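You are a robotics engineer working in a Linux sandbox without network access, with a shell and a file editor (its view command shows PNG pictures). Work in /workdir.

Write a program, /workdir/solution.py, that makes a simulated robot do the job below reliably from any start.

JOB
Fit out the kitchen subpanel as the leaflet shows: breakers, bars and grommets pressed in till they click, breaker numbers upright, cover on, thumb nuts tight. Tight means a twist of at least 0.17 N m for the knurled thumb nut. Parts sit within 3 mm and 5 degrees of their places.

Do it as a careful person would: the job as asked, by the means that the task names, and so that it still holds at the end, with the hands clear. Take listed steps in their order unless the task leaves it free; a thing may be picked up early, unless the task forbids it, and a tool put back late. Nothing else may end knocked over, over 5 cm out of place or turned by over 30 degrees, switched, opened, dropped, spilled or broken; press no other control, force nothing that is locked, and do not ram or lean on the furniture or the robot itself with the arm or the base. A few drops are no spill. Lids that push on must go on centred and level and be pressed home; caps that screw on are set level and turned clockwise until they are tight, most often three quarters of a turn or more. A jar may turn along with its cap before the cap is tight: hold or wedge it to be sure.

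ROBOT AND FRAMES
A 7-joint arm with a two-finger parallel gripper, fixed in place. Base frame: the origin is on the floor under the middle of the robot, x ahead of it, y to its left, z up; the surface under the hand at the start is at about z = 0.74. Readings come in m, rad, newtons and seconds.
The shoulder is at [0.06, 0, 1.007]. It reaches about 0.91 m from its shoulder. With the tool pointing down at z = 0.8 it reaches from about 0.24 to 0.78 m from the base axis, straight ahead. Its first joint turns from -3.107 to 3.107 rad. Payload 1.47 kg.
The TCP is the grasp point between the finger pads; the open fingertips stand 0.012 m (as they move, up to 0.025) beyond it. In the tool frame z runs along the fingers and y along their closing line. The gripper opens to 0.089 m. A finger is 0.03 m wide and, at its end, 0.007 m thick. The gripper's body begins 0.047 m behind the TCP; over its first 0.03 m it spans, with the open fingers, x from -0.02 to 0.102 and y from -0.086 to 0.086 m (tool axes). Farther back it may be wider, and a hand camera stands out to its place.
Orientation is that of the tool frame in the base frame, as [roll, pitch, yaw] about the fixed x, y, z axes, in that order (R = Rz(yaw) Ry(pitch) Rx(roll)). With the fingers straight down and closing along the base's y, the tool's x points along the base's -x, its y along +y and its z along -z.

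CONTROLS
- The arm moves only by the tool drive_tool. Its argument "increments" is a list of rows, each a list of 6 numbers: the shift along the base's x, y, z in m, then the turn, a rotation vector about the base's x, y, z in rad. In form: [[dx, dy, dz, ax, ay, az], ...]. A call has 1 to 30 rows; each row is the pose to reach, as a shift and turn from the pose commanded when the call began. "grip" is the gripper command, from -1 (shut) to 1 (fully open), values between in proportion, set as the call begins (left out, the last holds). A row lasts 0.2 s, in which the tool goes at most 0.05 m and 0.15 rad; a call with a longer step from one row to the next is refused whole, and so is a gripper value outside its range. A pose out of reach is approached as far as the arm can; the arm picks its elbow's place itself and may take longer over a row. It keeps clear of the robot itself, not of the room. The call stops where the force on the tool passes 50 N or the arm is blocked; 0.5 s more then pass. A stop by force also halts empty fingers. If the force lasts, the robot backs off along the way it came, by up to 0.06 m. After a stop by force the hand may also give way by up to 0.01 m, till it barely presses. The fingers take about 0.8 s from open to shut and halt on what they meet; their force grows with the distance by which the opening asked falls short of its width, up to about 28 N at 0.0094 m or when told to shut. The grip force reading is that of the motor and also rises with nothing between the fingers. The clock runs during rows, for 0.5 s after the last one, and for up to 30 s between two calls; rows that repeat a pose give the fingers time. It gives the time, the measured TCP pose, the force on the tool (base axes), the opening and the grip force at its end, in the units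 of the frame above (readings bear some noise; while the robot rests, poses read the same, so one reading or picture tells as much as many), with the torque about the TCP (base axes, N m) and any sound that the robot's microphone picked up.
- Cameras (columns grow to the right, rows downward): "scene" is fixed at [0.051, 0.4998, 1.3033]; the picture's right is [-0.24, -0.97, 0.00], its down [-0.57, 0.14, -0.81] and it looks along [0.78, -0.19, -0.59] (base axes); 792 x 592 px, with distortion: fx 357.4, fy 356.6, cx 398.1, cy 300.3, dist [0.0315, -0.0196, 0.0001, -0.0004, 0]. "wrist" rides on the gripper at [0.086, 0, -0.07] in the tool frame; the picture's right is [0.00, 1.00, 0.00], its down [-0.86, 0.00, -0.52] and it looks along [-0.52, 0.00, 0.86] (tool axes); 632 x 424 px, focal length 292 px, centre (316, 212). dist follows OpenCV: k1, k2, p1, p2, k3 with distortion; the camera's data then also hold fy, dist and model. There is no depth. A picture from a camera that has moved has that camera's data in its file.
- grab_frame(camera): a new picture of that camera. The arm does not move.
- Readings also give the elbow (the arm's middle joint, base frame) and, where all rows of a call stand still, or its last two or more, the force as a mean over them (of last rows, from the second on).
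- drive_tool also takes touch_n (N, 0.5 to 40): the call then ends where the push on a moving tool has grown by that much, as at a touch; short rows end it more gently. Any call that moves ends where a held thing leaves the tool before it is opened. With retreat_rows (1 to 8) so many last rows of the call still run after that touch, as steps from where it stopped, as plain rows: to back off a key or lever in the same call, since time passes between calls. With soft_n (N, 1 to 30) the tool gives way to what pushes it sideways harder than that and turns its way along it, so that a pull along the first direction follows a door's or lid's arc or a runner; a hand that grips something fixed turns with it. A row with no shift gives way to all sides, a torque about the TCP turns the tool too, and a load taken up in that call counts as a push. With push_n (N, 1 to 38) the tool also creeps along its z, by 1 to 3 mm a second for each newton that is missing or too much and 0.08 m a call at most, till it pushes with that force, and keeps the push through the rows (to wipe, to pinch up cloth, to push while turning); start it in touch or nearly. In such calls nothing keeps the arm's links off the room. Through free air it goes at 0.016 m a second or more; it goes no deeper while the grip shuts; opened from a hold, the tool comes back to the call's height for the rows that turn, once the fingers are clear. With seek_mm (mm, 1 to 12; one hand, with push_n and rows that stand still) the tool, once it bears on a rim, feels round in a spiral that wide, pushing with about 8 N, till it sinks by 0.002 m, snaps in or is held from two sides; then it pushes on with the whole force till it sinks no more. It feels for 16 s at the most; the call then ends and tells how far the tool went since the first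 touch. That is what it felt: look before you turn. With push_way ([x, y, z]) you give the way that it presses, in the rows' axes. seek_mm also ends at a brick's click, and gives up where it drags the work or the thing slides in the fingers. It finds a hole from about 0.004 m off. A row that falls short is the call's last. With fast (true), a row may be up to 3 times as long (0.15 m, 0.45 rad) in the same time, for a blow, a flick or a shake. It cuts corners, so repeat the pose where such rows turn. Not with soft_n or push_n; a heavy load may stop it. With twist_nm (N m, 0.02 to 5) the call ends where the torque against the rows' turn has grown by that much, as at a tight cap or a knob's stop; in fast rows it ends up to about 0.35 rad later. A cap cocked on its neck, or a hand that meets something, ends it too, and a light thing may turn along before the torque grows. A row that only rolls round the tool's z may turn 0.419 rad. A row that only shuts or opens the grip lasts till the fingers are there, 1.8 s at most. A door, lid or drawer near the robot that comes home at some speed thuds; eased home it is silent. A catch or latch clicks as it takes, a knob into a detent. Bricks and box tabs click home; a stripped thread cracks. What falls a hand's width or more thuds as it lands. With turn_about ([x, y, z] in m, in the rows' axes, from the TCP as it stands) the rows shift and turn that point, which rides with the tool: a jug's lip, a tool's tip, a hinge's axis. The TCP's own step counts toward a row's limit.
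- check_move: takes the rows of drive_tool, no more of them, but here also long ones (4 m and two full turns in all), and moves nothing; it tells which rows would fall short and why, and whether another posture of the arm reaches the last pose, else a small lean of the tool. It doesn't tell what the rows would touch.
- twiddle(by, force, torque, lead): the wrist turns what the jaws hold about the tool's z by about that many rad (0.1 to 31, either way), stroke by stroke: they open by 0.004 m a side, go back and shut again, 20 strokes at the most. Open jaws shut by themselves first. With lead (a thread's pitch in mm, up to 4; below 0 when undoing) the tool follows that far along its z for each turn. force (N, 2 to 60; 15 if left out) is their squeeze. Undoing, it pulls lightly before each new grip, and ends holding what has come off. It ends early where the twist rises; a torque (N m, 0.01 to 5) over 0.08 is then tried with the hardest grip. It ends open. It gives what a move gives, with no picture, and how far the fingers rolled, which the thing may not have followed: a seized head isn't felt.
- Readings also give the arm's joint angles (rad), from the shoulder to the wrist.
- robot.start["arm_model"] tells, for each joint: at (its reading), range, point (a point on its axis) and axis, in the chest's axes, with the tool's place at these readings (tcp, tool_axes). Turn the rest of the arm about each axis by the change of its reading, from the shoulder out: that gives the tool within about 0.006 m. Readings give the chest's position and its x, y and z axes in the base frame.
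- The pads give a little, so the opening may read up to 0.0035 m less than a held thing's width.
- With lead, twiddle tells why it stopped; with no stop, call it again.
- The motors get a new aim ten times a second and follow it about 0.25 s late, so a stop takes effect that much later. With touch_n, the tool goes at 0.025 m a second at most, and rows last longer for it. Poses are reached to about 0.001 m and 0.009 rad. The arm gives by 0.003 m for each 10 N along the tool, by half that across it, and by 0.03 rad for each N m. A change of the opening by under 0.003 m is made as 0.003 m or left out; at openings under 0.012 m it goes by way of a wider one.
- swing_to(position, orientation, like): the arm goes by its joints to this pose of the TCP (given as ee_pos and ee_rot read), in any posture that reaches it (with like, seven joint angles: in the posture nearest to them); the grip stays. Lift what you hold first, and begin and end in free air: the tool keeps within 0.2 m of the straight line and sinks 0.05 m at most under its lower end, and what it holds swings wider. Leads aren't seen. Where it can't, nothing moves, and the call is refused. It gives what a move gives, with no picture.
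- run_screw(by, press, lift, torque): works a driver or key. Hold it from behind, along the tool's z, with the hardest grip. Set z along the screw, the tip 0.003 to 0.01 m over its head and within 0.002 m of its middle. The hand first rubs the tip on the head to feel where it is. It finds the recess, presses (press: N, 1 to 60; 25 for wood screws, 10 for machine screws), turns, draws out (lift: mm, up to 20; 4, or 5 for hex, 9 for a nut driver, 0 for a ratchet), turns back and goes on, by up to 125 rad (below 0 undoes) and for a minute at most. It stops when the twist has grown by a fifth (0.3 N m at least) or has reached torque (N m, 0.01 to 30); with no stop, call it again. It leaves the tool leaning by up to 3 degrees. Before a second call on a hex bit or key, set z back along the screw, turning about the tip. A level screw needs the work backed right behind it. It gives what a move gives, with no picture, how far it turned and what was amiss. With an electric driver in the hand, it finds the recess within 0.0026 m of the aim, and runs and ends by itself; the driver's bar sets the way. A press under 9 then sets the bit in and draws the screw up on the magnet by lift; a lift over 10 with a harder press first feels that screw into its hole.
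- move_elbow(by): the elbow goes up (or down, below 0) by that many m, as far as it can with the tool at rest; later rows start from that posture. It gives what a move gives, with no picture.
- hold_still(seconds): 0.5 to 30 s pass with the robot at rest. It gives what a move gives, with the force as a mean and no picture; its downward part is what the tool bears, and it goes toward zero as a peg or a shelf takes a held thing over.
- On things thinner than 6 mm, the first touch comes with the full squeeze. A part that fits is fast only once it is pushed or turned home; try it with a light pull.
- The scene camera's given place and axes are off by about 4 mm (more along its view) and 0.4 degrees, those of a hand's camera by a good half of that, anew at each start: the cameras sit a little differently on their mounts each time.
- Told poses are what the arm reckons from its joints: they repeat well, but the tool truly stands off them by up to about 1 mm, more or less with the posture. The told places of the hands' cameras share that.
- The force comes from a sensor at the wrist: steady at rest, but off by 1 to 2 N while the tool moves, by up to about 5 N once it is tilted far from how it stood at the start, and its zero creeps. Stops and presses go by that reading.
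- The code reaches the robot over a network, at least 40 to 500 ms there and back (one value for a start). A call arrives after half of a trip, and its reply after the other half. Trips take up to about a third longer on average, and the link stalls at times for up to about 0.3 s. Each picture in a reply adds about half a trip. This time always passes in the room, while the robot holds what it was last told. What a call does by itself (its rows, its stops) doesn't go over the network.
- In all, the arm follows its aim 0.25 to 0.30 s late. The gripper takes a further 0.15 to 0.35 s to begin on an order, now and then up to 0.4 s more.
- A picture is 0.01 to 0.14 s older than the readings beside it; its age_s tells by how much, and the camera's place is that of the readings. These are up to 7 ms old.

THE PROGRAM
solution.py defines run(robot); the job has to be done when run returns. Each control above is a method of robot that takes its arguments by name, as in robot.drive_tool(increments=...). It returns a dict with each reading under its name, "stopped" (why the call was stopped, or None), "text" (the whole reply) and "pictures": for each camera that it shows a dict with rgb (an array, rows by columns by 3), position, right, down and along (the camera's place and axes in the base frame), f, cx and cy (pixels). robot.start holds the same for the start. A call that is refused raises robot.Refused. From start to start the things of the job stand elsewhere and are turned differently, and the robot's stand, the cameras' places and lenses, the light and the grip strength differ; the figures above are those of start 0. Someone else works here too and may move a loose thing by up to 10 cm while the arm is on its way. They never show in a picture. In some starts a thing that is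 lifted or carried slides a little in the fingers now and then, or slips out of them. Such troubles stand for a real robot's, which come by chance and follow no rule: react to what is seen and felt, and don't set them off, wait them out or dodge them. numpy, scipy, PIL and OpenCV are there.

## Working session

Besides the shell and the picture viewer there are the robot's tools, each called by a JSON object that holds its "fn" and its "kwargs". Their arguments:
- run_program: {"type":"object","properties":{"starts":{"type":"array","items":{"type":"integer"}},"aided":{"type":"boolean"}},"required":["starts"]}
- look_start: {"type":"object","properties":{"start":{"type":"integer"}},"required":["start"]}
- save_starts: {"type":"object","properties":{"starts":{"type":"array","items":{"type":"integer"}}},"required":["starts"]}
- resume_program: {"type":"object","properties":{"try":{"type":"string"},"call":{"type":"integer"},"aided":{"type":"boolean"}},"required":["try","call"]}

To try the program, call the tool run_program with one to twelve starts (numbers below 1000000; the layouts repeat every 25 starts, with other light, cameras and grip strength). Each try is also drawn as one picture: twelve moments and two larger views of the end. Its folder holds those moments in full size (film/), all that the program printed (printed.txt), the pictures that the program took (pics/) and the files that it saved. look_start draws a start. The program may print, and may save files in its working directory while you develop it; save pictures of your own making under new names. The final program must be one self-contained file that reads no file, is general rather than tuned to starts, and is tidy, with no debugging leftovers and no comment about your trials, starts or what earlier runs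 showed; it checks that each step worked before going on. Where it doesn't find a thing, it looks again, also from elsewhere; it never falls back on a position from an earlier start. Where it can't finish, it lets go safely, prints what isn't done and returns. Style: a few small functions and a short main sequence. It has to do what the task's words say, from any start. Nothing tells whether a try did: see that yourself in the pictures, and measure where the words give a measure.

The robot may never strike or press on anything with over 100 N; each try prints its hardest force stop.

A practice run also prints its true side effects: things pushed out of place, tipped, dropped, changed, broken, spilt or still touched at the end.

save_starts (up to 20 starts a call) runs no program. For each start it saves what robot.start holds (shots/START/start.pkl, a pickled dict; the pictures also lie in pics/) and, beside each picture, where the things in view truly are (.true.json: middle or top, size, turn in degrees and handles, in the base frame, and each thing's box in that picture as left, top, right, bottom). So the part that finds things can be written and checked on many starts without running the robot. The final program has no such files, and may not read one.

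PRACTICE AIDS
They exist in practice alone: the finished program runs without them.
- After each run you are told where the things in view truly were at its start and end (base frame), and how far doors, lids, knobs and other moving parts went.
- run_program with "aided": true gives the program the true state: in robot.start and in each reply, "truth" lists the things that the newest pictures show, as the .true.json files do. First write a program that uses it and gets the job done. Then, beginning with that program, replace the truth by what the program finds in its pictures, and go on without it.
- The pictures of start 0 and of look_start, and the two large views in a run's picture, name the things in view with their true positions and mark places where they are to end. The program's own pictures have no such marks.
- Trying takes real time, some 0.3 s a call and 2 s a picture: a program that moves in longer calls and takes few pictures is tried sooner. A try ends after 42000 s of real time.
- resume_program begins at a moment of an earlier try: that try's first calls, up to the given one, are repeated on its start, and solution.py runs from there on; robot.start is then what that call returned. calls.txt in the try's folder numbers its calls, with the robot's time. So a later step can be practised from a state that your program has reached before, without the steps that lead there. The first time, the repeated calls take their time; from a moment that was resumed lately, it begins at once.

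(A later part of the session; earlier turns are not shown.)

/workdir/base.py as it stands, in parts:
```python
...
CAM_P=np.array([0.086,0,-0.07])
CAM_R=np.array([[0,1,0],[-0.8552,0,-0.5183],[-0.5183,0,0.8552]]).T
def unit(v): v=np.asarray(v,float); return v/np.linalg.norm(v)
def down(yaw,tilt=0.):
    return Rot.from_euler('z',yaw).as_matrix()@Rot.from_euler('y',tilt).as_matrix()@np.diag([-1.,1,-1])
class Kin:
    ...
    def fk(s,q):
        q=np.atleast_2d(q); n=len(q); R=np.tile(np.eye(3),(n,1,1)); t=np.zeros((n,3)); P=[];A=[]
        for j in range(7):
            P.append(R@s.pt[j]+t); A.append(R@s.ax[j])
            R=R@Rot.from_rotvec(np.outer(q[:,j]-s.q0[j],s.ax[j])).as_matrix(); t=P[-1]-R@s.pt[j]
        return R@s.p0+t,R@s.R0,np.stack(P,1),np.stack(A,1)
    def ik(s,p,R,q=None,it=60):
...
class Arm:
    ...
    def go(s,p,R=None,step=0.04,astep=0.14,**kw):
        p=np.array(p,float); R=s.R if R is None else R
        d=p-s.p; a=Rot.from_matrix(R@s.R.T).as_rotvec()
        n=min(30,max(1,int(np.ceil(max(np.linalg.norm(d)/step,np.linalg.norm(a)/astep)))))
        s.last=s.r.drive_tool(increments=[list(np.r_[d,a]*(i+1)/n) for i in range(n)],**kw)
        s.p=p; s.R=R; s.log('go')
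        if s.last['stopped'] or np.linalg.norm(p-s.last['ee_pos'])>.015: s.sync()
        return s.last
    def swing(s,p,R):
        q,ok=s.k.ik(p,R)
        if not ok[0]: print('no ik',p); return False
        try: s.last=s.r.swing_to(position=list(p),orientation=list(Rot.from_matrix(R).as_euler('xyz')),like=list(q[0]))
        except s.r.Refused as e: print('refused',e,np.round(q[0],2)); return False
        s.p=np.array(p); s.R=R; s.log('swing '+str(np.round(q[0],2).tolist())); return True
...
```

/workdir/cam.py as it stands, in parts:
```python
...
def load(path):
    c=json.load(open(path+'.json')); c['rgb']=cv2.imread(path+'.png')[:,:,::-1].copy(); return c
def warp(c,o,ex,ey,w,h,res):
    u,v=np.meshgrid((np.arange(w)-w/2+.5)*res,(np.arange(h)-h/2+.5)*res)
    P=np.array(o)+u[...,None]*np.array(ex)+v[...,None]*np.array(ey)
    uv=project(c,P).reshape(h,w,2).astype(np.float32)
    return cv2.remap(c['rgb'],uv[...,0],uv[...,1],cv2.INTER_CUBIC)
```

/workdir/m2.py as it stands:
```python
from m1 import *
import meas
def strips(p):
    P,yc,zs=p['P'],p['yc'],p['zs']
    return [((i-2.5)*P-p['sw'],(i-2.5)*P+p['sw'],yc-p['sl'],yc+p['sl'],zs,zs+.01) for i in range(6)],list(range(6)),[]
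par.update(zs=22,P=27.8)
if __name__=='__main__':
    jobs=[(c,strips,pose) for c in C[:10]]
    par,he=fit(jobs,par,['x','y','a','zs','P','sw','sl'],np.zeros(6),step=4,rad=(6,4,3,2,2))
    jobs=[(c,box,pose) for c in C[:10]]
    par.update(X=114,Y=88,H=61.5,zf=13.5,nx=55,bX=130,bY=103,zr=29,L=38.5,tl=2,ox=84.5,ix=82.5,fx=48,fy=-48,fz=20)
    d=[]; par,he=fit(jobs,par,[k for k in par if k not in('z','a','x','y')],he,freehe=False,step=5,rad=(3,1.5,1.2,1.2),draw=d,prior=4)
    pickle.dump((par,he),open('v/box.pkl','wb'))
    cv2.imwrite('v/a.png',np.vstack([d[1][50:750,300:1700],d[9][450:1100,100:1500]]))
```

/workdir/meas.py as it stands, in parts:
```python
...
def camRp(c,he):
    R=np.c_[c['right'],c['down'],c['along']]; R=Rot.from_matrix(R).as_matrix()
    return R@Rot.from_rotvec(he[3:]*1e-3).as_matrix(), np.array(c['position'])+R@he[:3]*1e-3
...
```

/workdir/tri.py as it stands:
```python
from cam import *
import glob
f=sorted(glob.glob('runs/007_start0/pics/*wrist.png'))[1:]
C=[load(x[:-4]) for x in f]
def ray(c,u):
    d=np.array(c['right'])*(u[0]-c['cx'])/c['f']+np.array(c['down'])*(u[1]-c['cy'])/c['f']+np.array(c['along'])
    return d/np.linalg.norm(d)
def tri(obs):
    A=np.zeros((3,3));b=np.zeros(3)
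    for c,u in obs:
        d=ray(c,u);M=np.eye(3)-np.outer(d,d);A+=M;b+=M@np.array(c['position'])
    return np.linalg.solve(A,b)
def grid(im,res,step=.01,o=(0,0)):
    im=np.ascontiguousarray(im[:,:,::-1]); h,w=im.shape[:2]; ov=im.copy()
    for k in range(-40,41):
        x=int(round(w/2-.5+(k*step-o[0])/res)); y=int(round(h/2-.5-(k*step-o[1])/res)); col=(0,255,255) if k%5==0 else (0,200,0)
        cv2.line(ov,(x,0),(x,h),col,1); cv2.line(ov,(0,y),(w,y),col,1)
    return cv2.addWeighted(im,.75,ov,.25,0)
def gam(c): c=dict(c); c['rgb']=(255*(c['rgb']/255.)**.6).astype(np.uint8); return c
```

View /workdir/v/a.png

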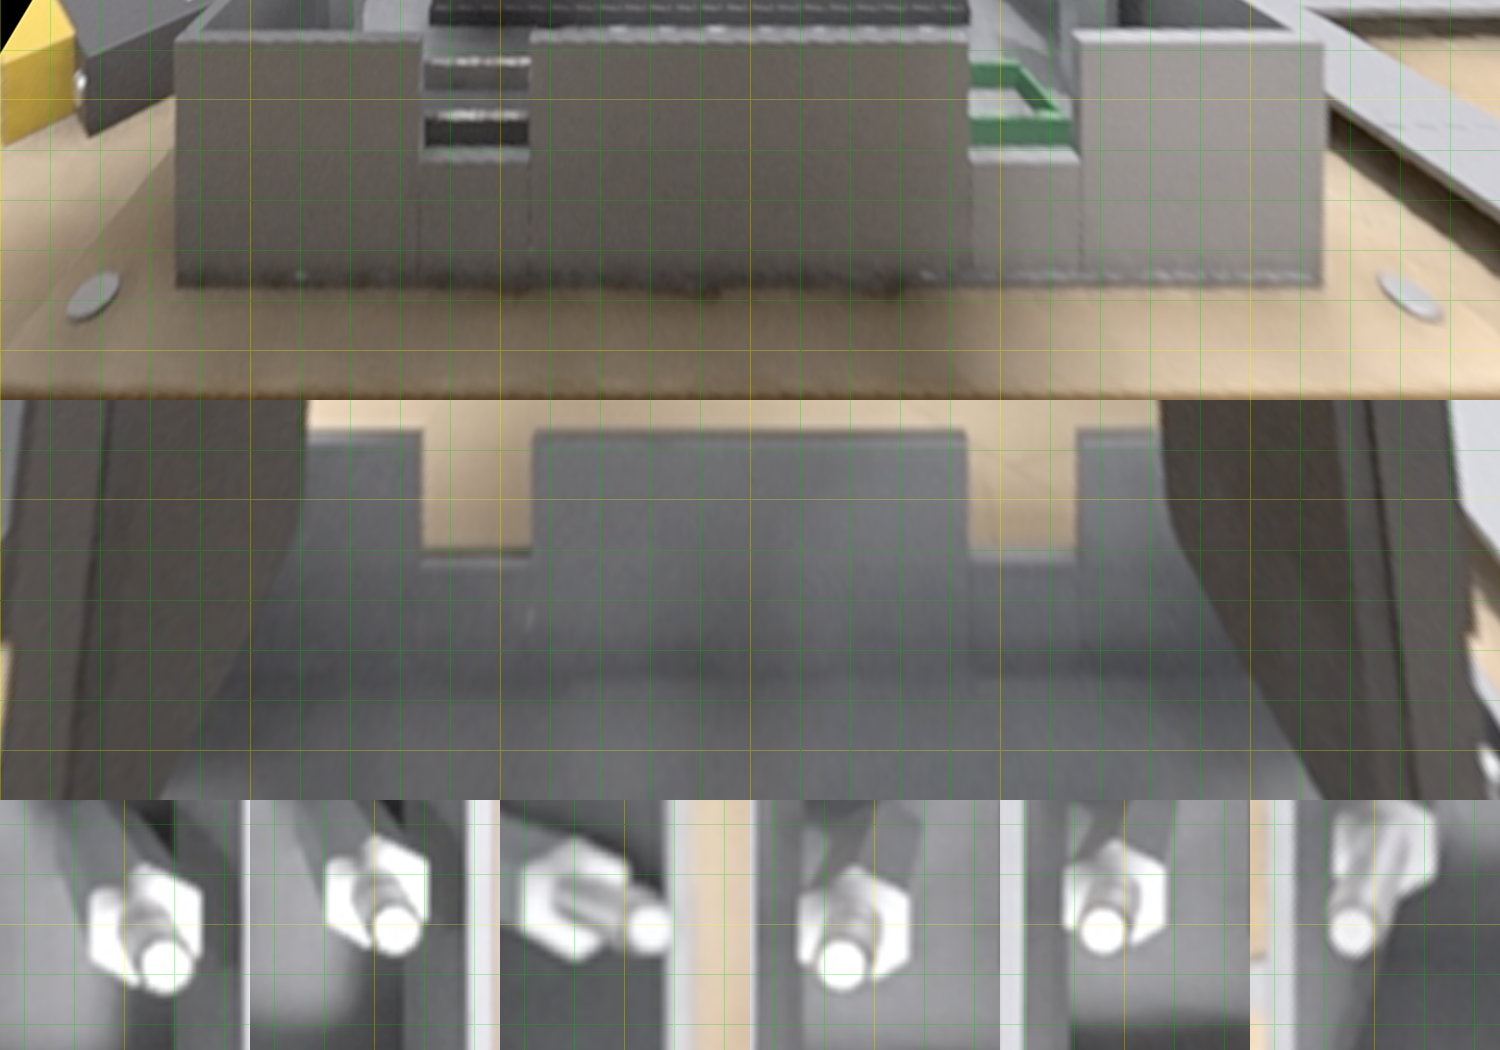

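```bash
cd /workdir
cat > m4.py <<'E'
from meas import *
par,he=pickle.load(open('v/box.pkl','rb'))
def fix(c):
    R,p=camRp(c,he); c=gam(c); c.update(position=p,right=R[:,0],down=R[:,1],along=R[:,2],cx=315.5,cy=211.5); return c
def V(c,o,ex,ey,w=470,h=400,res=.0002): return grid(warp(fix(c),o,ex,ey,w,h,res),res,.005)
def ax(a): a=np.radians(a); return np.array([np.cos(a),np.sin(a),0]),np.array([-np.sin(a),np.cos(a),0]),np.array([0,0,1.])
if __name__=='__main__':
    o=[]
    ex,ey,ez=ax(-85+90); c=np.array([.406,.348,.752])
    o+=[V(C[10],c+ez*.012,ex,-ey),V(C[11],c+ez*.012,ex,-ey),V(C[11],c+ey*.022,ex,-ez),V(C[11],c+ey*.009,ex,-ez)]
    ex,ey,ez=ax(167); c=np.array([.684,-.007,.747])
    o+=[V(C[14],c+ez*.007,ex,-ey),V(C[17],c+ez*.007,ex,-ey),V(C[15],c+ez*.007,ex,-ey),V(C[3],c+ez*.007,ex,-ey)]
    ex,ey,ez=ax(-90); c=np.array([.485,-.133,.754])
    o2=[grid(warp(fix(load('start0/pics/000_wrist')),c,ex,-ey,627,520,.0004),.0004,.01),grid(warp(fix(C[16]),c,ex,-ey,627,520,.0004),.0004,.01),grid(warp(fix(C[17]),c,ex,-ey,626,520,.0004),.0004,.01)]
    cv2.imwrite('v/a.png',np.vstack([np.hstack(o[:4]),np.hstack(o[4:]),np.hstack(o2)]))
E
python3 m4.py
```

```text
(no output)
```

View /workdir/v/a.png

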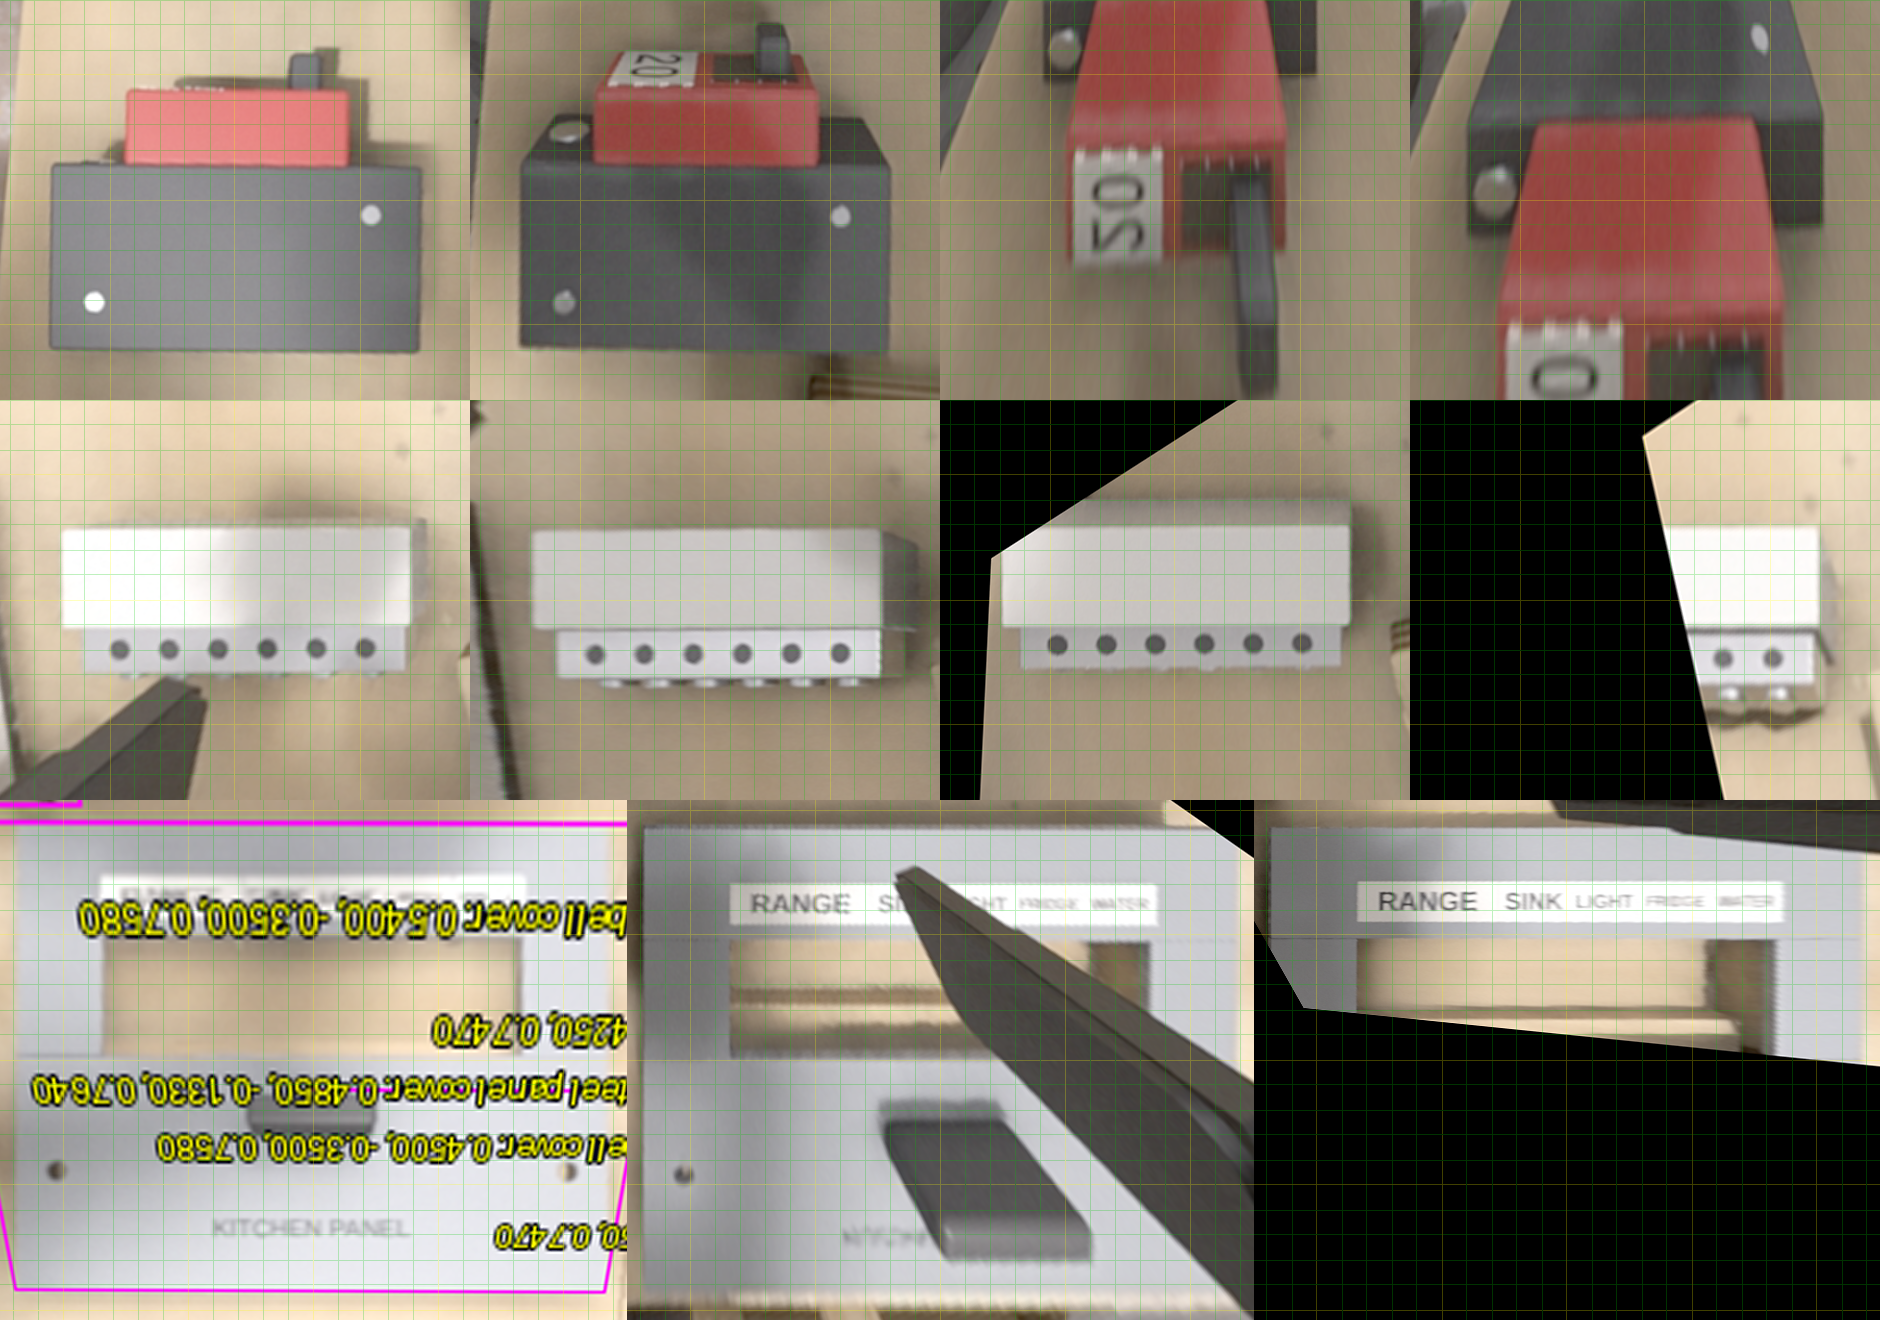

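```bash
cd /workdir
python3 -c "
import cv2; im=cv2.imread('runs/007_start0/film.png'); print(im.shape); cv2.imwrite('v/a.png',cv2.resize(im,None,fx=.8,fy=.8,interpolation=cv2.INTER_AREA))
import json
for i in (0,25,50,1,26):
    print(i,[t['centre'] for t in json.load(open(f'shots/{i}/pics/000_scene.true.json'))['things']][:4])"
```

```text
(1000, 1280, 3)
0 [[0.485, -0.133, 0.764], [0.689, 0.384, 0.771], [0.406, 0.348, 0.752], [0.417, 0.452, 0.752]]
25 [[0.485, -0.133, 0.764], [0.689, 0.384, 0.771], [0.406, 0.348, 0.752], [0.417, 0.452, 0.752]]
50 [[0.485, -0.133, 0.764], [0.689, 0.384, 0.771], [0.406, 0.348, 0.752], [0.417, 0.452, 0.752]]
1 [[0.557, 0.078, 0.763], [0.122, 0.629, 0.771], [0.411, 0.476, 0.771], [0.351, 0.688, 0.752]]
26 [[0.557, 0.078, 0.763], [0.122, 0.629, 0.771], [0.411, 0.476, 0.771], [0.351, 0.688, 0.752]]
```

View /workdir/v/a.png

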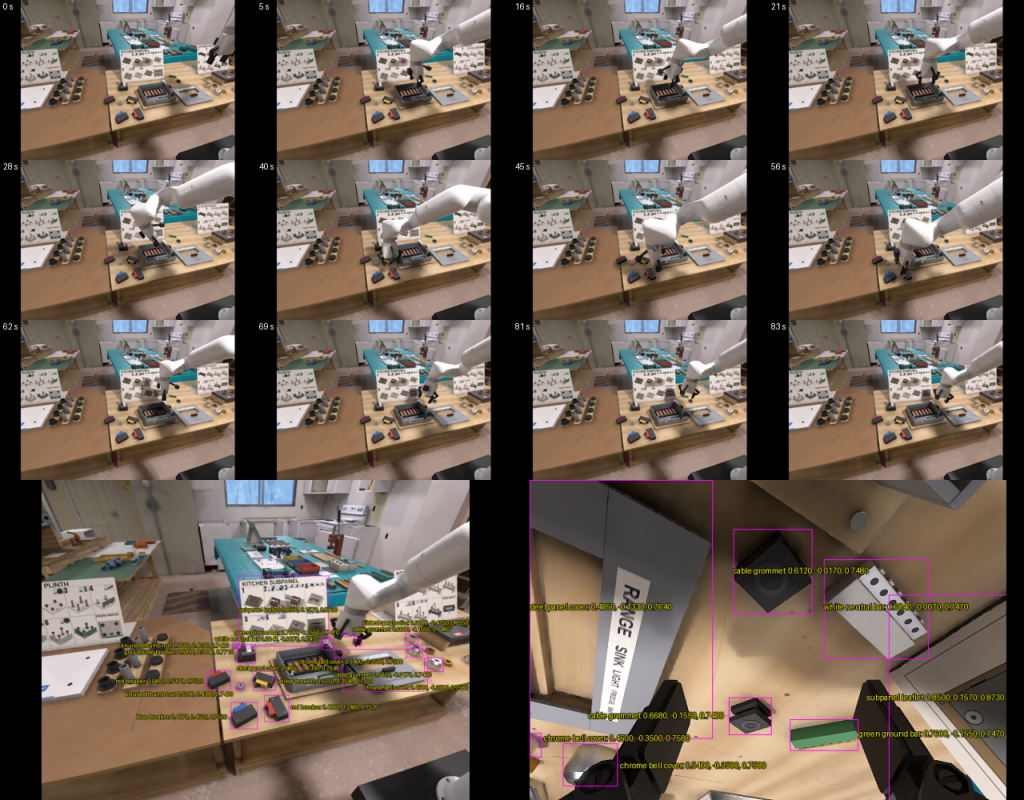

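```bash
cd /workdir; cat > fb.py <<'E'
import numpy as np, cv2
def project(c,P):
    P=np.asarray(P,float).reshape(-1,3)-np.array(c['position'])
    x=P@np.array(c['right']); y=P@np.array(c['down']); z=np.maximum(P@np.array(c['along']),1e-3)
    x=np.clip(x/z,-1.6,1.6);y=np.clip(y/z,-1.6,1.6)
    if 'dist' in c:
        k1,k2,p1,p2,k3=c['dist']; r=np.minimum(x*x+y*y,2); s=1+k1*r+k2*r*r+k3*r**3
        x,y=x*s,y*s
    return np.c_[x*c['f']+c['cx']-.5,y*c.get('fy',c['f'])+c['cy']-.5]
def find_box(c):
    res=.003; gx,gy=np.meshgrid(np.arange(-.3,.95,res),np.arange(-.8,.8,res))
    uv=project(c,np.c_[gx.ravel(),gy.ravel(),np.full(gx.size,.762)]).reshape(*gx.shape,2).astype(np.float32)
    im=c['rgb'].astype(np.float32); f=(im[...,0]-im[...,2])/(im[...,0]+im[...,2]+20)
    top=cv2.remap(f,uv[...,0],uv[...,1],cv2.INTER_LINEAR)
    top=np.clip(top-cv2.GaussianBlur(top,(0,0),4),-.12,.12)
    tx,ty=np.meshgrid(*[np.arange(-35,36)*3.]*2); best=(-1,)
    for a in np.radians(np.arange(-90,90,4)):
        X=tx*np.cos(a)+ty*np.sin(a); Y=-tx*np.sin(a)+ty*np.cos(a)
        t=((np.abs(X%28-14)<6)&(np.abs(X)<84)&(np.abs(Y)<25)).astype(np.float32); t-=cv2.GaussianBlur(t,(0,0),4)
        m=cv2.matchTemplate(top,t,cv2.TM_CCORR)/(t*t).sum(); j,i=np.unravel_index(m.argmax(),m.shape)
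        if m[j,i]>best[0]: best=(m[j,i],gx[j+35,i+35],gy[j+35,i+35],a)
    s,x,y,a=best
    if -np.sin(a)*x+np.cos(a)*y<0: a+=np.pi
    return s,x+.025*np.sin(a),y-.025*np.cos(a),a
E
cat > t1.py <<'E'
from fb import *
import pickle,json,time
out={}
for i in list(range(27))+[50]:
    s=pickle.load(open(f'shots/{i}/start.pkl','rb')); t=time.time()
    r=[find_box(s['pictures'][k]) for k in('scene','wrist')]
    T={}
    for c in ('scene','wrist'):
        for th in json.load(open(f'shots/{i}/pics/000_{c}.true.json'))['things']: T[(th['name'],tuple(th['centre']))]=th
    _,x,y,a=max(r); out[i]=(x,y,a); L=lambda c:np.round([(c[0]-x)*np.cos(a)+(c[1]-y)*np.sin(a),-(c[0]-x)*np.sin(a)+(c[1]-y)*np.cos(a)],3).tolist()
    print(i,[np.round([q[0],q[1],q[2],np.degrees(q[3])],3).tolist() for q in r],'cov',[L(k[1]) for k in T if 'steel' in k[0]],'leaf',[(L(k[1]),round((T[k]['yaw']-np.degrees(a)+180)%360-180)) for k in T if 'subpanel' in k[0]])
pickle.dump(out,open('v/boxes.pkl','wb')); print(time.time()-t)
E
python3 t1.py
```

```text
0 [[0.149, 0.545, 0.157, -90.0], [0.19, 0.542, 0.16, -90.0]] cov [[0.293, -0.057]] leaf []
1 [[0.087, 0.34, 0.348, -42.0], [0.131, 0.384, 0.314, -46.0]] cov [[0.29, -0.039]] leaf []
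2 [[0.162, 0.494, 0.295, -90.0], [0.187, 0.488, 0.307, -90.0]] cov [[0.26, -0.061]] leaf []
3 [[0.157, 0.271, 0.414, -42.0], [0.075, 0.312, 0.386, -46.0]] cov [[0.281, -0.065]] leaf []
4 [[0.161, 0.587, 0.106, -90.0], [0.165, 0.587, 0.106, -90.0]] cov [[0.289, -0.052]] leaf []
5 [[0.149, 0.339, 0.353, -46.0], [0.154, 0.345, 0.35, -46.0]] cov [[0.287, -0.051]] leaf []
6 [[0.149, 0.273, 0.425, -46.0], [0.198, 0.276, 0.425, -46.0]] cov [[0.289, -0.056]] leaf [([0.046, 0.273], 2)]
7 [[0.172, 0.261, 0.494, -46.0], [0.043, 0.477, 0.24, 226.0]] cov [[0.298, -0.043]] leaf []
8 [[0.154, 0.446, 0.157, -90.0], [0.051, 0.465, -0.067, 174.0]] cov [[0.29, -0.061]] leaf []
9 [[0.06, 0.303, 0.392, -46.0], [0.129, 0.336, 0.35, -46.0]] cov [[0.33, -0.052]] leaf []
10 [[0.108, 0.542, 0.205, -90.0], [0.188, 0.539, 0.202, -90.0]] cov [[0.304, -0.05]] leaf [([-0.03, 0.299], 6)]
11 [[0.167, 0.273, 0.494, -46.0], [0.193, 0.273, 0.497, -46.0]] cov [[0.292, -0.054]] leaf [([0.01, 0.288], -4)]
12 [[0.175, 0.497, 0.205, -90.0], [0.173, 0.491, 0.205, -90.0]] cov [[0.288, -0.062]] leaf []
13 [[0.185, 0.537, -0.24, 226.0], [0.04, 0.276, -0.444, 134.0]] cov [[0.293, -0.069]] leaf []
14 [[0.162, 0.276, 0.419, -46.0], [0.104, 0.309, 0.377, -46.0]] cov [[0.245, -0.053]] leaf []
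15 [[0.116, 0.44, 0.055, -90.0], [0.19, 0.44, 0.055, -90.0]] cov [[0.288, -0.055]] leaf [([0.026, 0.301], -2)]
16 [[0.156, 0.491, 0.211, -90.0], [0.172, 0.491, 0.205, -90.0]] cov [[0.288, -0.056]] leaf []
17 [[0.169, 0.27, 0.422, -46.0], [0.183, 0.273, 0.419, -46.0]] cov [[0.287, -0.049]] leaf []
18 [[0.077, 0.228, 0.536, -46.0], [0.161, 0.273, 0.494, -46.0]] cov [[0.29, -0.052]] leaf []
19 [[0.169, 0.276, 0.419, -46.0], [0.042, 0.572, 0.394, 34.0]] cov [[0.285, -0.051]] leaf []
20 [[0.092, 0.545, 0.153, 266.0], [0.178, 0.542, 0.154, -90.0]] cov [[0.287, -0.057]] leaf []
21 [[0.177, 0.318, 0.455, -46.0], [0.205, 0.306, 0.458, -46.0]] cov [[0.291, -0.05]] leaf []
22 [[0.147, 0.342, 0.347, -46.0], [0.109, 0.342, 0.35, -46.0]] cov [[0.255, -0.035]] leaf [([-0.022, 0.276], 2)]
23 [[0.157, 0.44, 0.259, -90.0], [0.195, 0.44, 0.256, -90.0]] cov [[0.289, -0.055]] leaf [([-0.008, 0.31], 4)]
24 [[0.141, 0.485, 0.199, -90.0], [0.057, 0.723, 0.126, -58.0]] cov [[0.282, -0.05]] leaf []
25 [[0.092, 0.557, 0.154, -90.0], [0.19, 0.539, 0.157, -90.0]] cov [[0.29, -0.054]] leaf []
26 [[0.17, 0.345, 0.35, -46.0], [0.191, 0.339, 0.347, -46.0]] cov [[0.345, -0.03]] leaf []
50 [[0.149, 0.545, 0.154, -90.0], [0.139, 0.536, 0.186, 266.0]] cov [[0.287, -0.06]] leaf []
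0.20331764221191406
```

```bash
cd /workdir; cat base.py fb.py > solution.py; cat >> solution.py <<'E'
def hand(w):
    e=-.0299+np.sqrt(.055**2-(w/2-.009)**2); S=[]
    for s in(-1,1):
        for d in(0,.015,.03,.045,.06):
            for x in(-.015,0,.015): S+=[(x,s*w/2,e-d,0),(x,s*(w/2+.007+d*.56),e-d,0)]
        S+=[(0,s*.035,-.085,.022),(0,s*.02,-.065,.022),(0,s*.015,-.1,.035),(-.05,s*.035,-.081,.004),(-.05,s*.035,-.12,.004),(.095,s*.01,-.082,.022)]
    S+=[(0,0,-.14,.04),(0,0,-.18,.045),(0,0,-.22,.045),(0,0,-.26,.05)]
    return np.array(S)
def run(robot):
    A=Arm(robot); A.v=False; st=robot.start; rng=np.random.default_rng(int(st['ee_pos'][0]*1e4)%1000)
    _,x,y,a=max(find_box(c) for c in st['pictures'].values()); a=np.round(a/(np.pi/4))*np.pi/4
    Rb=Rot.from_euler('z',a).as_matrix(); o=np.array([x,y,.74]); W=lambda *v:o+Rb@np.array(v,float); print('box',x,y,a)
    data=[]
    def snap(tag):
        r=robot.grab_frame(camera='wrist'); data.append((tag,r['pictures']['wrist'],r.get('truth'),{k:v for k,v in A.last.items() if k not in('pictures','truth')}))
    def clear(p,R):
        q,ok=A.k.ik(p,R); P=A.k.fk(q)[2][0]; H=hand(.089)
        S=np.r_[H[:,:3]@R.T+p,[P[5],(P[5]+P[3])/2]]; r=np.r_[H[:,3],.06,.06]; L=(S-o)@Rb
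        leaf=(np.abs(L[:,0])<.3+r)&(L[:,1]+r>.15+.3*L[:,2])&(L[:,2]-r<.3)
        return ok[0] and not leaf.any() and (L[:,2]-r).min()>.075
    A.go(A.p+[0,0,.001])
    for X in (.28,0,-.28):
        c=W(X,0.02,.36); R=down(a-np.pi/2,np.radians(31)); A.swing(c-R@CAM_P,R); snap('survey')
    for h in (np.pi,0):
        R=down(a+h,0); A.swing(W(-.03*np.cos(h),0,.14),R); snap('cal')
    things={}
    for d in data:
        for t in d[2]: things[(t['name'],tuple(t['centre']))]=t
    names=['grommet','grommet','bar','breaker','thumb','cover'];used=set()
    for n in names:
        c=[k for k in things if n in k[0] and 'bell' not in k[0] and k not in used]
        for _ in range(60):
            if not c: break
            k=c[rng.integers(len(c))]; tilt=np.radians(rng.choice([-30,0,0,30,55]) if n!='cover' else 10); q7=A.last['joint angles'][6]
            R=down(np.arctan2(k[1][1],k[1][0])+np.pi-np.clip(q7+rng.uniform(-1.2,1.2),-2.6,2.6),tilt); p=np.array([*k[1][:2],.86 if n!='cover' else .9])
            if clear(p,R):
                if A.swing(p,R): snap(n)
                used.add(k); break
    if st['pictures']['scene']['position'][2]<1.35:
        A.go(A.p+[0,0,.12]); e=np.array([.35,0,1.1]); al=unit(np.array([.1,st['pictures']['scene']['position'][1]*.7,1.4])-e); rt=unit(np.cross([0,0,1],al)); R=Rot.from_matrix(np.c_[rt,np.cross(al,rt),al]@CAM_R.T).as_matrix()
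    pickle.dump(data,open('data.pkl','wb'))
E
```

```text
(no output)
```

{"fn": "run_program", "kwargs": {"starts": [1,3,6,10], "aided": true}}

```text
start 1: the program ran to its end; ended at 28 s after 23 calls; force stops 0; side effects: none; picture: runs/008_start1/film.png
truly, at the start (base frame, m): steel panel cover middle [0.557, 0.078, 0.763], turned -49.0 degrees; grey double breaker middle [0.122, 0.629, 0.771], turned -154.0 degrees; red breaker middle [0.411, 0.476, 0.771], turned -126.0 degrees; blue breaker middle [0.351, 0.688, 0.752], turned -74.0 degrees; red breaker middle [0.216, 0.477, 0.752], turned -146.0 degrees; yellow breaker middle [0.098, 0.42, 0.752], turned 121.0 degrees; white neutral bar middle [0.28, 0.214, 0.747], turned -51.0 degrees; green ground bar middle [0.516, 0.295, 0.747], turned -130.0 degrees; cable grommet middle [0.477, 0.389, 0.748], turned -127.0 degrees; cable grommet middle [0.735, 0.23, 0.748], turned -68.0 degrees; knurled thumb nut middle [0.317, 0.597, 0.748], turned -53.0 degrees; knurled thumb nut middle [0.057, 0.526, 0.748], turned 34.0 degrees; chrome bell cover middle [0.636, -0.071, 0.758], turned -45.0 degrees; chrome bell cover middle [0.7, -0.007, 0.758], turned -45.0 degrees
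truly, at the end (base frame, m): steel panel cover middle [0.557, 0.078, 0.763], turned -49.0 degrees; grey double breaker middle [0.122, 0.629, 0.771], turned -154.0 degrees; red breaker middle [0.411, 0.476, 0.771], turned -126.0 degrees; blue breaker middle [0.351, 0.688, 0.752], turned -74.0 degrees; red breaker middle [0.216, 0.477, 0.752], turned -146.0 degrees; yellow breaker middle [0.098, 0.42, 0.752], turned 121.0 degrees; white neutral bar middle [0.28, 0.214, 0.747], turned -51.0 degrees; green ground bar middle [0.516, 0.295, 0.747], turned -130.0 degrees; cable grommet middle [0.477, 0.389, 0.748], turned -127.0 degrees; cable grommet middle [0.735, 0.23, 0.748], turned -68.0 degrees; knurled thumb nut middle [0.317, 0.597, 0.748], turned -53.0 degrees; knurled thumb nut middle [0.057, 0.526, 0.748], turned 34.0 degrees; chrome bell cover middle [0.7, -0.007, 0.758], turned -45.0 degrees; chrome bell cover middle [0.636, -0.071, 0.758], turned -45.0 degrees; brass bonnet nut middle [0.746, -0.067, 0.747], turned -45.0 degrees; brass bonnet nut middle [0.689, -0.124, 0.747], turned -45.0 degrees
box 0.38401650499153434 0.3136335407385261 -0.7853981633974483

start 3: the program ran to its end; ended at 37 s after 23 calls; force stops 0; side effects: none; picture: runs/008_start3/film.png
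truly, at the start (base frame, m): steel panel cover middle [0.437, 0.178, 0.764], turned -45.0 degrees; grey double breaker middle [0.202, 0.67, 0.771], turned -65.0 degrees; red breaker middle [0.132, 0.568, 0.752], turned -135.0 degrees; blue breaker middle [0.065, 0.716, 0.752], turned 59.0 degrees; red breaker middle [0.211, 0.295, 0.771], turned 61.0 degrees; yellow breaker middle [-0.019, 0.534, 0.752], turned -52.0 degrees; white neutral bar middle [0.669, 0.434, 0.747], turned -45.0 degrees; green ground bar middle [0.536, 0.274, 0.747], turned 152.0 degrees; cable grommet middle [0.625, 0.344, 0.748], turned 47.0 degrees; cable grommet middle [0.644, 0.244, 0.748], turned -124.0 degrees; knurled thumb nut middle [0.457, 0.337, 0.748], turned -170.0 degrees; knurled thumb nut middle [0.074, 0.508, 0.748], turned -117.0 degrees; chrome bell cover middle [0.566, 0.0, 0.758], turned -45.0 degrees; chrome bell cover middle [0.629, 0.064, 0.758], turned -45.0 degrees; brass bonnet nut middle [0.619, -0.053, 0.747], turned -45.0 degrees
truly, at the end (base frame, m): steel panel cover middle [0.437, 0.178, 0.764], turned -45.0 degrees; grey double breaker middle [0.164, 0.75, 0.771], turned -70.0 degrees; red breaker middle [0.132, 0.568, 0.752], turned -135.0 degrees; blue breaker middle [0.065, 0.716, 0.752], turned 59.0 degrees; red breaker middle [0.211, 0.295, 0.771], turned 61.0 degrees; yellow breaker middle [-0.019, 0.534, 0.752], turned -52.0 degrees; white neutral bar middle [0.669, 0.434, 0.747], turned -45.0 degrees; green ground bar middle [0.536, 0.274, 0.747], turned 152.0 degrees; cable grommet middle [0.625, 0.344, 0.748], turned 47.0 degrees; cable grommet middle [0.644, 0.244, 0.748], turned -124.0 degrees; knurled thumb nut middle [0.457, 0.337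, 0.748], turned -170.0 degrees; knurled thumb nut middle [0.074, 0.508, 0.748], turned -117.0 degrees; chrome bell cover middle [0.566, 0.0, 0.758], turned -45.0 degrees; chrome bell cover middle [0.629, 0.064, 0.758], turned -45.0 degrees; brass bonnet nut middle [0.619, -0.053, 0.747], turned -45.0 degrees; brass bonnet nut middle [0.675, 0.004, 0.747], turned -45.0 degrees
box 0.27127173484102907 0.4144213793630661 -0.7853981633974483

start 6: the program ran to its end; ended at 31 s after 24 calls; force stops 0; side effects: none; picture: runs/008_start6/film.png
truly, at the start (base frame, m): steel panel cover middle [0.437, 0.178, 0.764], turned -45.0 degrees; grey double breaker middle [0.053, 0.501, 0.771], turned -125.0 degrees; red breaker middle [0.195, 0.682, 0.752], turned 69.0 degrees; blue breaker middle [0.077, 0.736, 0.752], turned 0.0 degrees; red breaker middle [-0.005, 0.636, 0.752], turned -19.0 degrees; yellow breaker middle [0.13, 0.578, 0.752], turned -36.0 degrees; white neutral bar middle [0.265, 0.604, 0.747], turned -44.0 degrees; green ground bar middle [0.586, 0.307, 0.755], turned -53.0 degrees; cable grommet middle [0.512, 0.311, 0.748], turned 142.0 degrees; cable grommet middle [0.639, 0.189, 0.748], turned -114.0 degrees; knurled thumb nut middle [0.421, 0.455, 0.748], turned 47.0 degrees; knurled thumb nut middle [0.317, 0.76, 0.748], turned -168.0 degrees; subpanel leaflet middle [0.504, 0.581, 0.873], turned -44.0 degrees
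truly, at the end (base frame, m): steel panel cover middle [0.437, 0.178, 0.764], turned -45.0 degrees; grey double breaker middle [0.053, 0.501, 0.771], turned -125.0 degrees; red breaker middle [0.195, 0.682, 0.752], turned 69.0 degrees; blue breaker middle [0.077, 0.736, 0.752], turned 0.0 degrees; red breaker middle [-0.005, 0.636, 0.752], turned -19.0 degrees; yellow breaker middle [0.13, 0.578, 0.752], turned -36.0 degrees; white neutral bar middle [0.265, 0.604, 0.747], turned -44.0 degrees; green ground bar middle [0.586, 0.307, 0.755], turned -53.0 degrees; cable grommet middle [0.512, 0.311, 0.748], turned 142.0 degrees; cable grommet middle [0.639, 0.189, 0.748], turned -114.0 degrees; knurled thumb nut middle [0.421, 0.455, 0.748], turned 47.0 degrees; knurled thumb nut middle [0.317, 0.76, 0.748], turned -168.0 degrees; chrome bell cover middle [0.566, 0.0, 0.758], turned -45.0 degrees; chrome bell cover middle [0.629, 0.064, 0.758], turned -45.0 degrees; brass bonnet nut middle [0.619, -0.053, 0.747], turned -45.0 degrees; brass bonnet nut middle [0.675, 0.004, 0.747], turned -45.0 degrees
box 0.27601650499153424 0.4246335407385261 -0.7853981633974483

start 10: the program ran to its end; ended at 35 s after 24 calls; force stops 0; side effects: none; picture: runs/008_start10/film.png
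truly, at the start (base frame, m): steel panel cover middle [0.489, -0.102, 0.764], turned 95.0 degrees; grey double breaker middle [0.659, 0.452, 0.771], turned -74.0 degrees; red breaker middle [0.396, 0.319, 0.752], turned -136.0 degrees; blue breaker middle [0.449, 0.554, 0.752], turned -44.0 degrees; red breaker middle [0.529, 0.407, 0.752], turned -134.0 degrees; yellow breaker middle [0.375, 0.437, 0.752], turned 68.0 degrees; white neutral bar middle [0.688, 0.156, 0.747], turned -92.0 degrees; green ground bar middle [0.732, -0.049, 0.747], turned 36.0 degrees; cable grommet middle [0.684, 0.075, 0.748], turned 39.0 degrees; cable grommet middle [0.671, -0.133, 0.748], turned -61.0 degrees; knurled thumb nut middle [0.588, 0.523, 0.748], turned 93.0 degrees; knurled thumb nut middle [0.421, 0.177, 0.748], turned -26.0 degrees; subpanel leaflet middle [0.838, 0.232, 0.873], turned -84.0 degrees
truly, at the end (base frame, m): steel panel cover middle [0.489, -0.102, 0.764], turned 95.0 degrees; grey double breaker middle [0.659, 0.452, 0.771], turned -74.0 degrees; red breaker middle [0.396, 0.319, 0.752], turned -136.0 degrees; blue breaker middle [0.449, 0.554, 0.752], turned -44.0 degrees; red breaker middle [0.529, 0.407, 0.752], turned -134.0 degrees; yellow breaker middle [0.375, 0.437, 0.752], turned 68.0 degrees; white neutral bar middle [0.688, 0.156, 0.747], turned -92.0 degrees; green ground bar middle [0.732, -0.049, 0.747], turned 36.0 degrees; cable grommet middle [0.684, 0.075, 0.748], turned 39.0 degrees; cable grommet middle [0.671, -0.133, 0.748], turned -61.0 degrees; knurled thumb nut middle [0.588, 0.523, 0.748], turned 93.0 degrees; knurled thumb nut middle [0.421, 0.177, 0.748], turned -26.0 degrees; chrome bell cover middle [0.45, -0.3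, 0.758], turned -90.0 degrees; chrome bell cover middle [0.54, -0.3, 0.758], turned -90.0 degrees; brass bonnet nut middle [0.45, -0.375, 0.747], turned -90.0 degrees; brass bonnet nut middle [0.53, -0.375, 0.747], turned -90.0 degrees
box 0.5390000000000007 0.20200000000000085 -1.5707963267948966
```

```bash
cd /workdir; ls runs; ls runs/*start3
```

```text
003_start0
004_start0
005_start2
006_start0
007_start0
008_start1
008_start10
008_start3
008_start6
calls.txt
data.pkl
film
film.png
pics
printed.txt
solution.py
```

```bash
cd /workdir
python3 -c "
import cv2,pickle,numpy as np
o=[]
for s in (1,3,6,10):
    d=pickle.load(open(f'runs/008_start{s}/data.pkl','rb')); o.append(np.hstack([x[1]['rgb'][:,:,::-1] for x in d[:3][::-1]]))
cv2.imwrite('v/a.png',np.vstack(o))"
```

```text
(no output)
```

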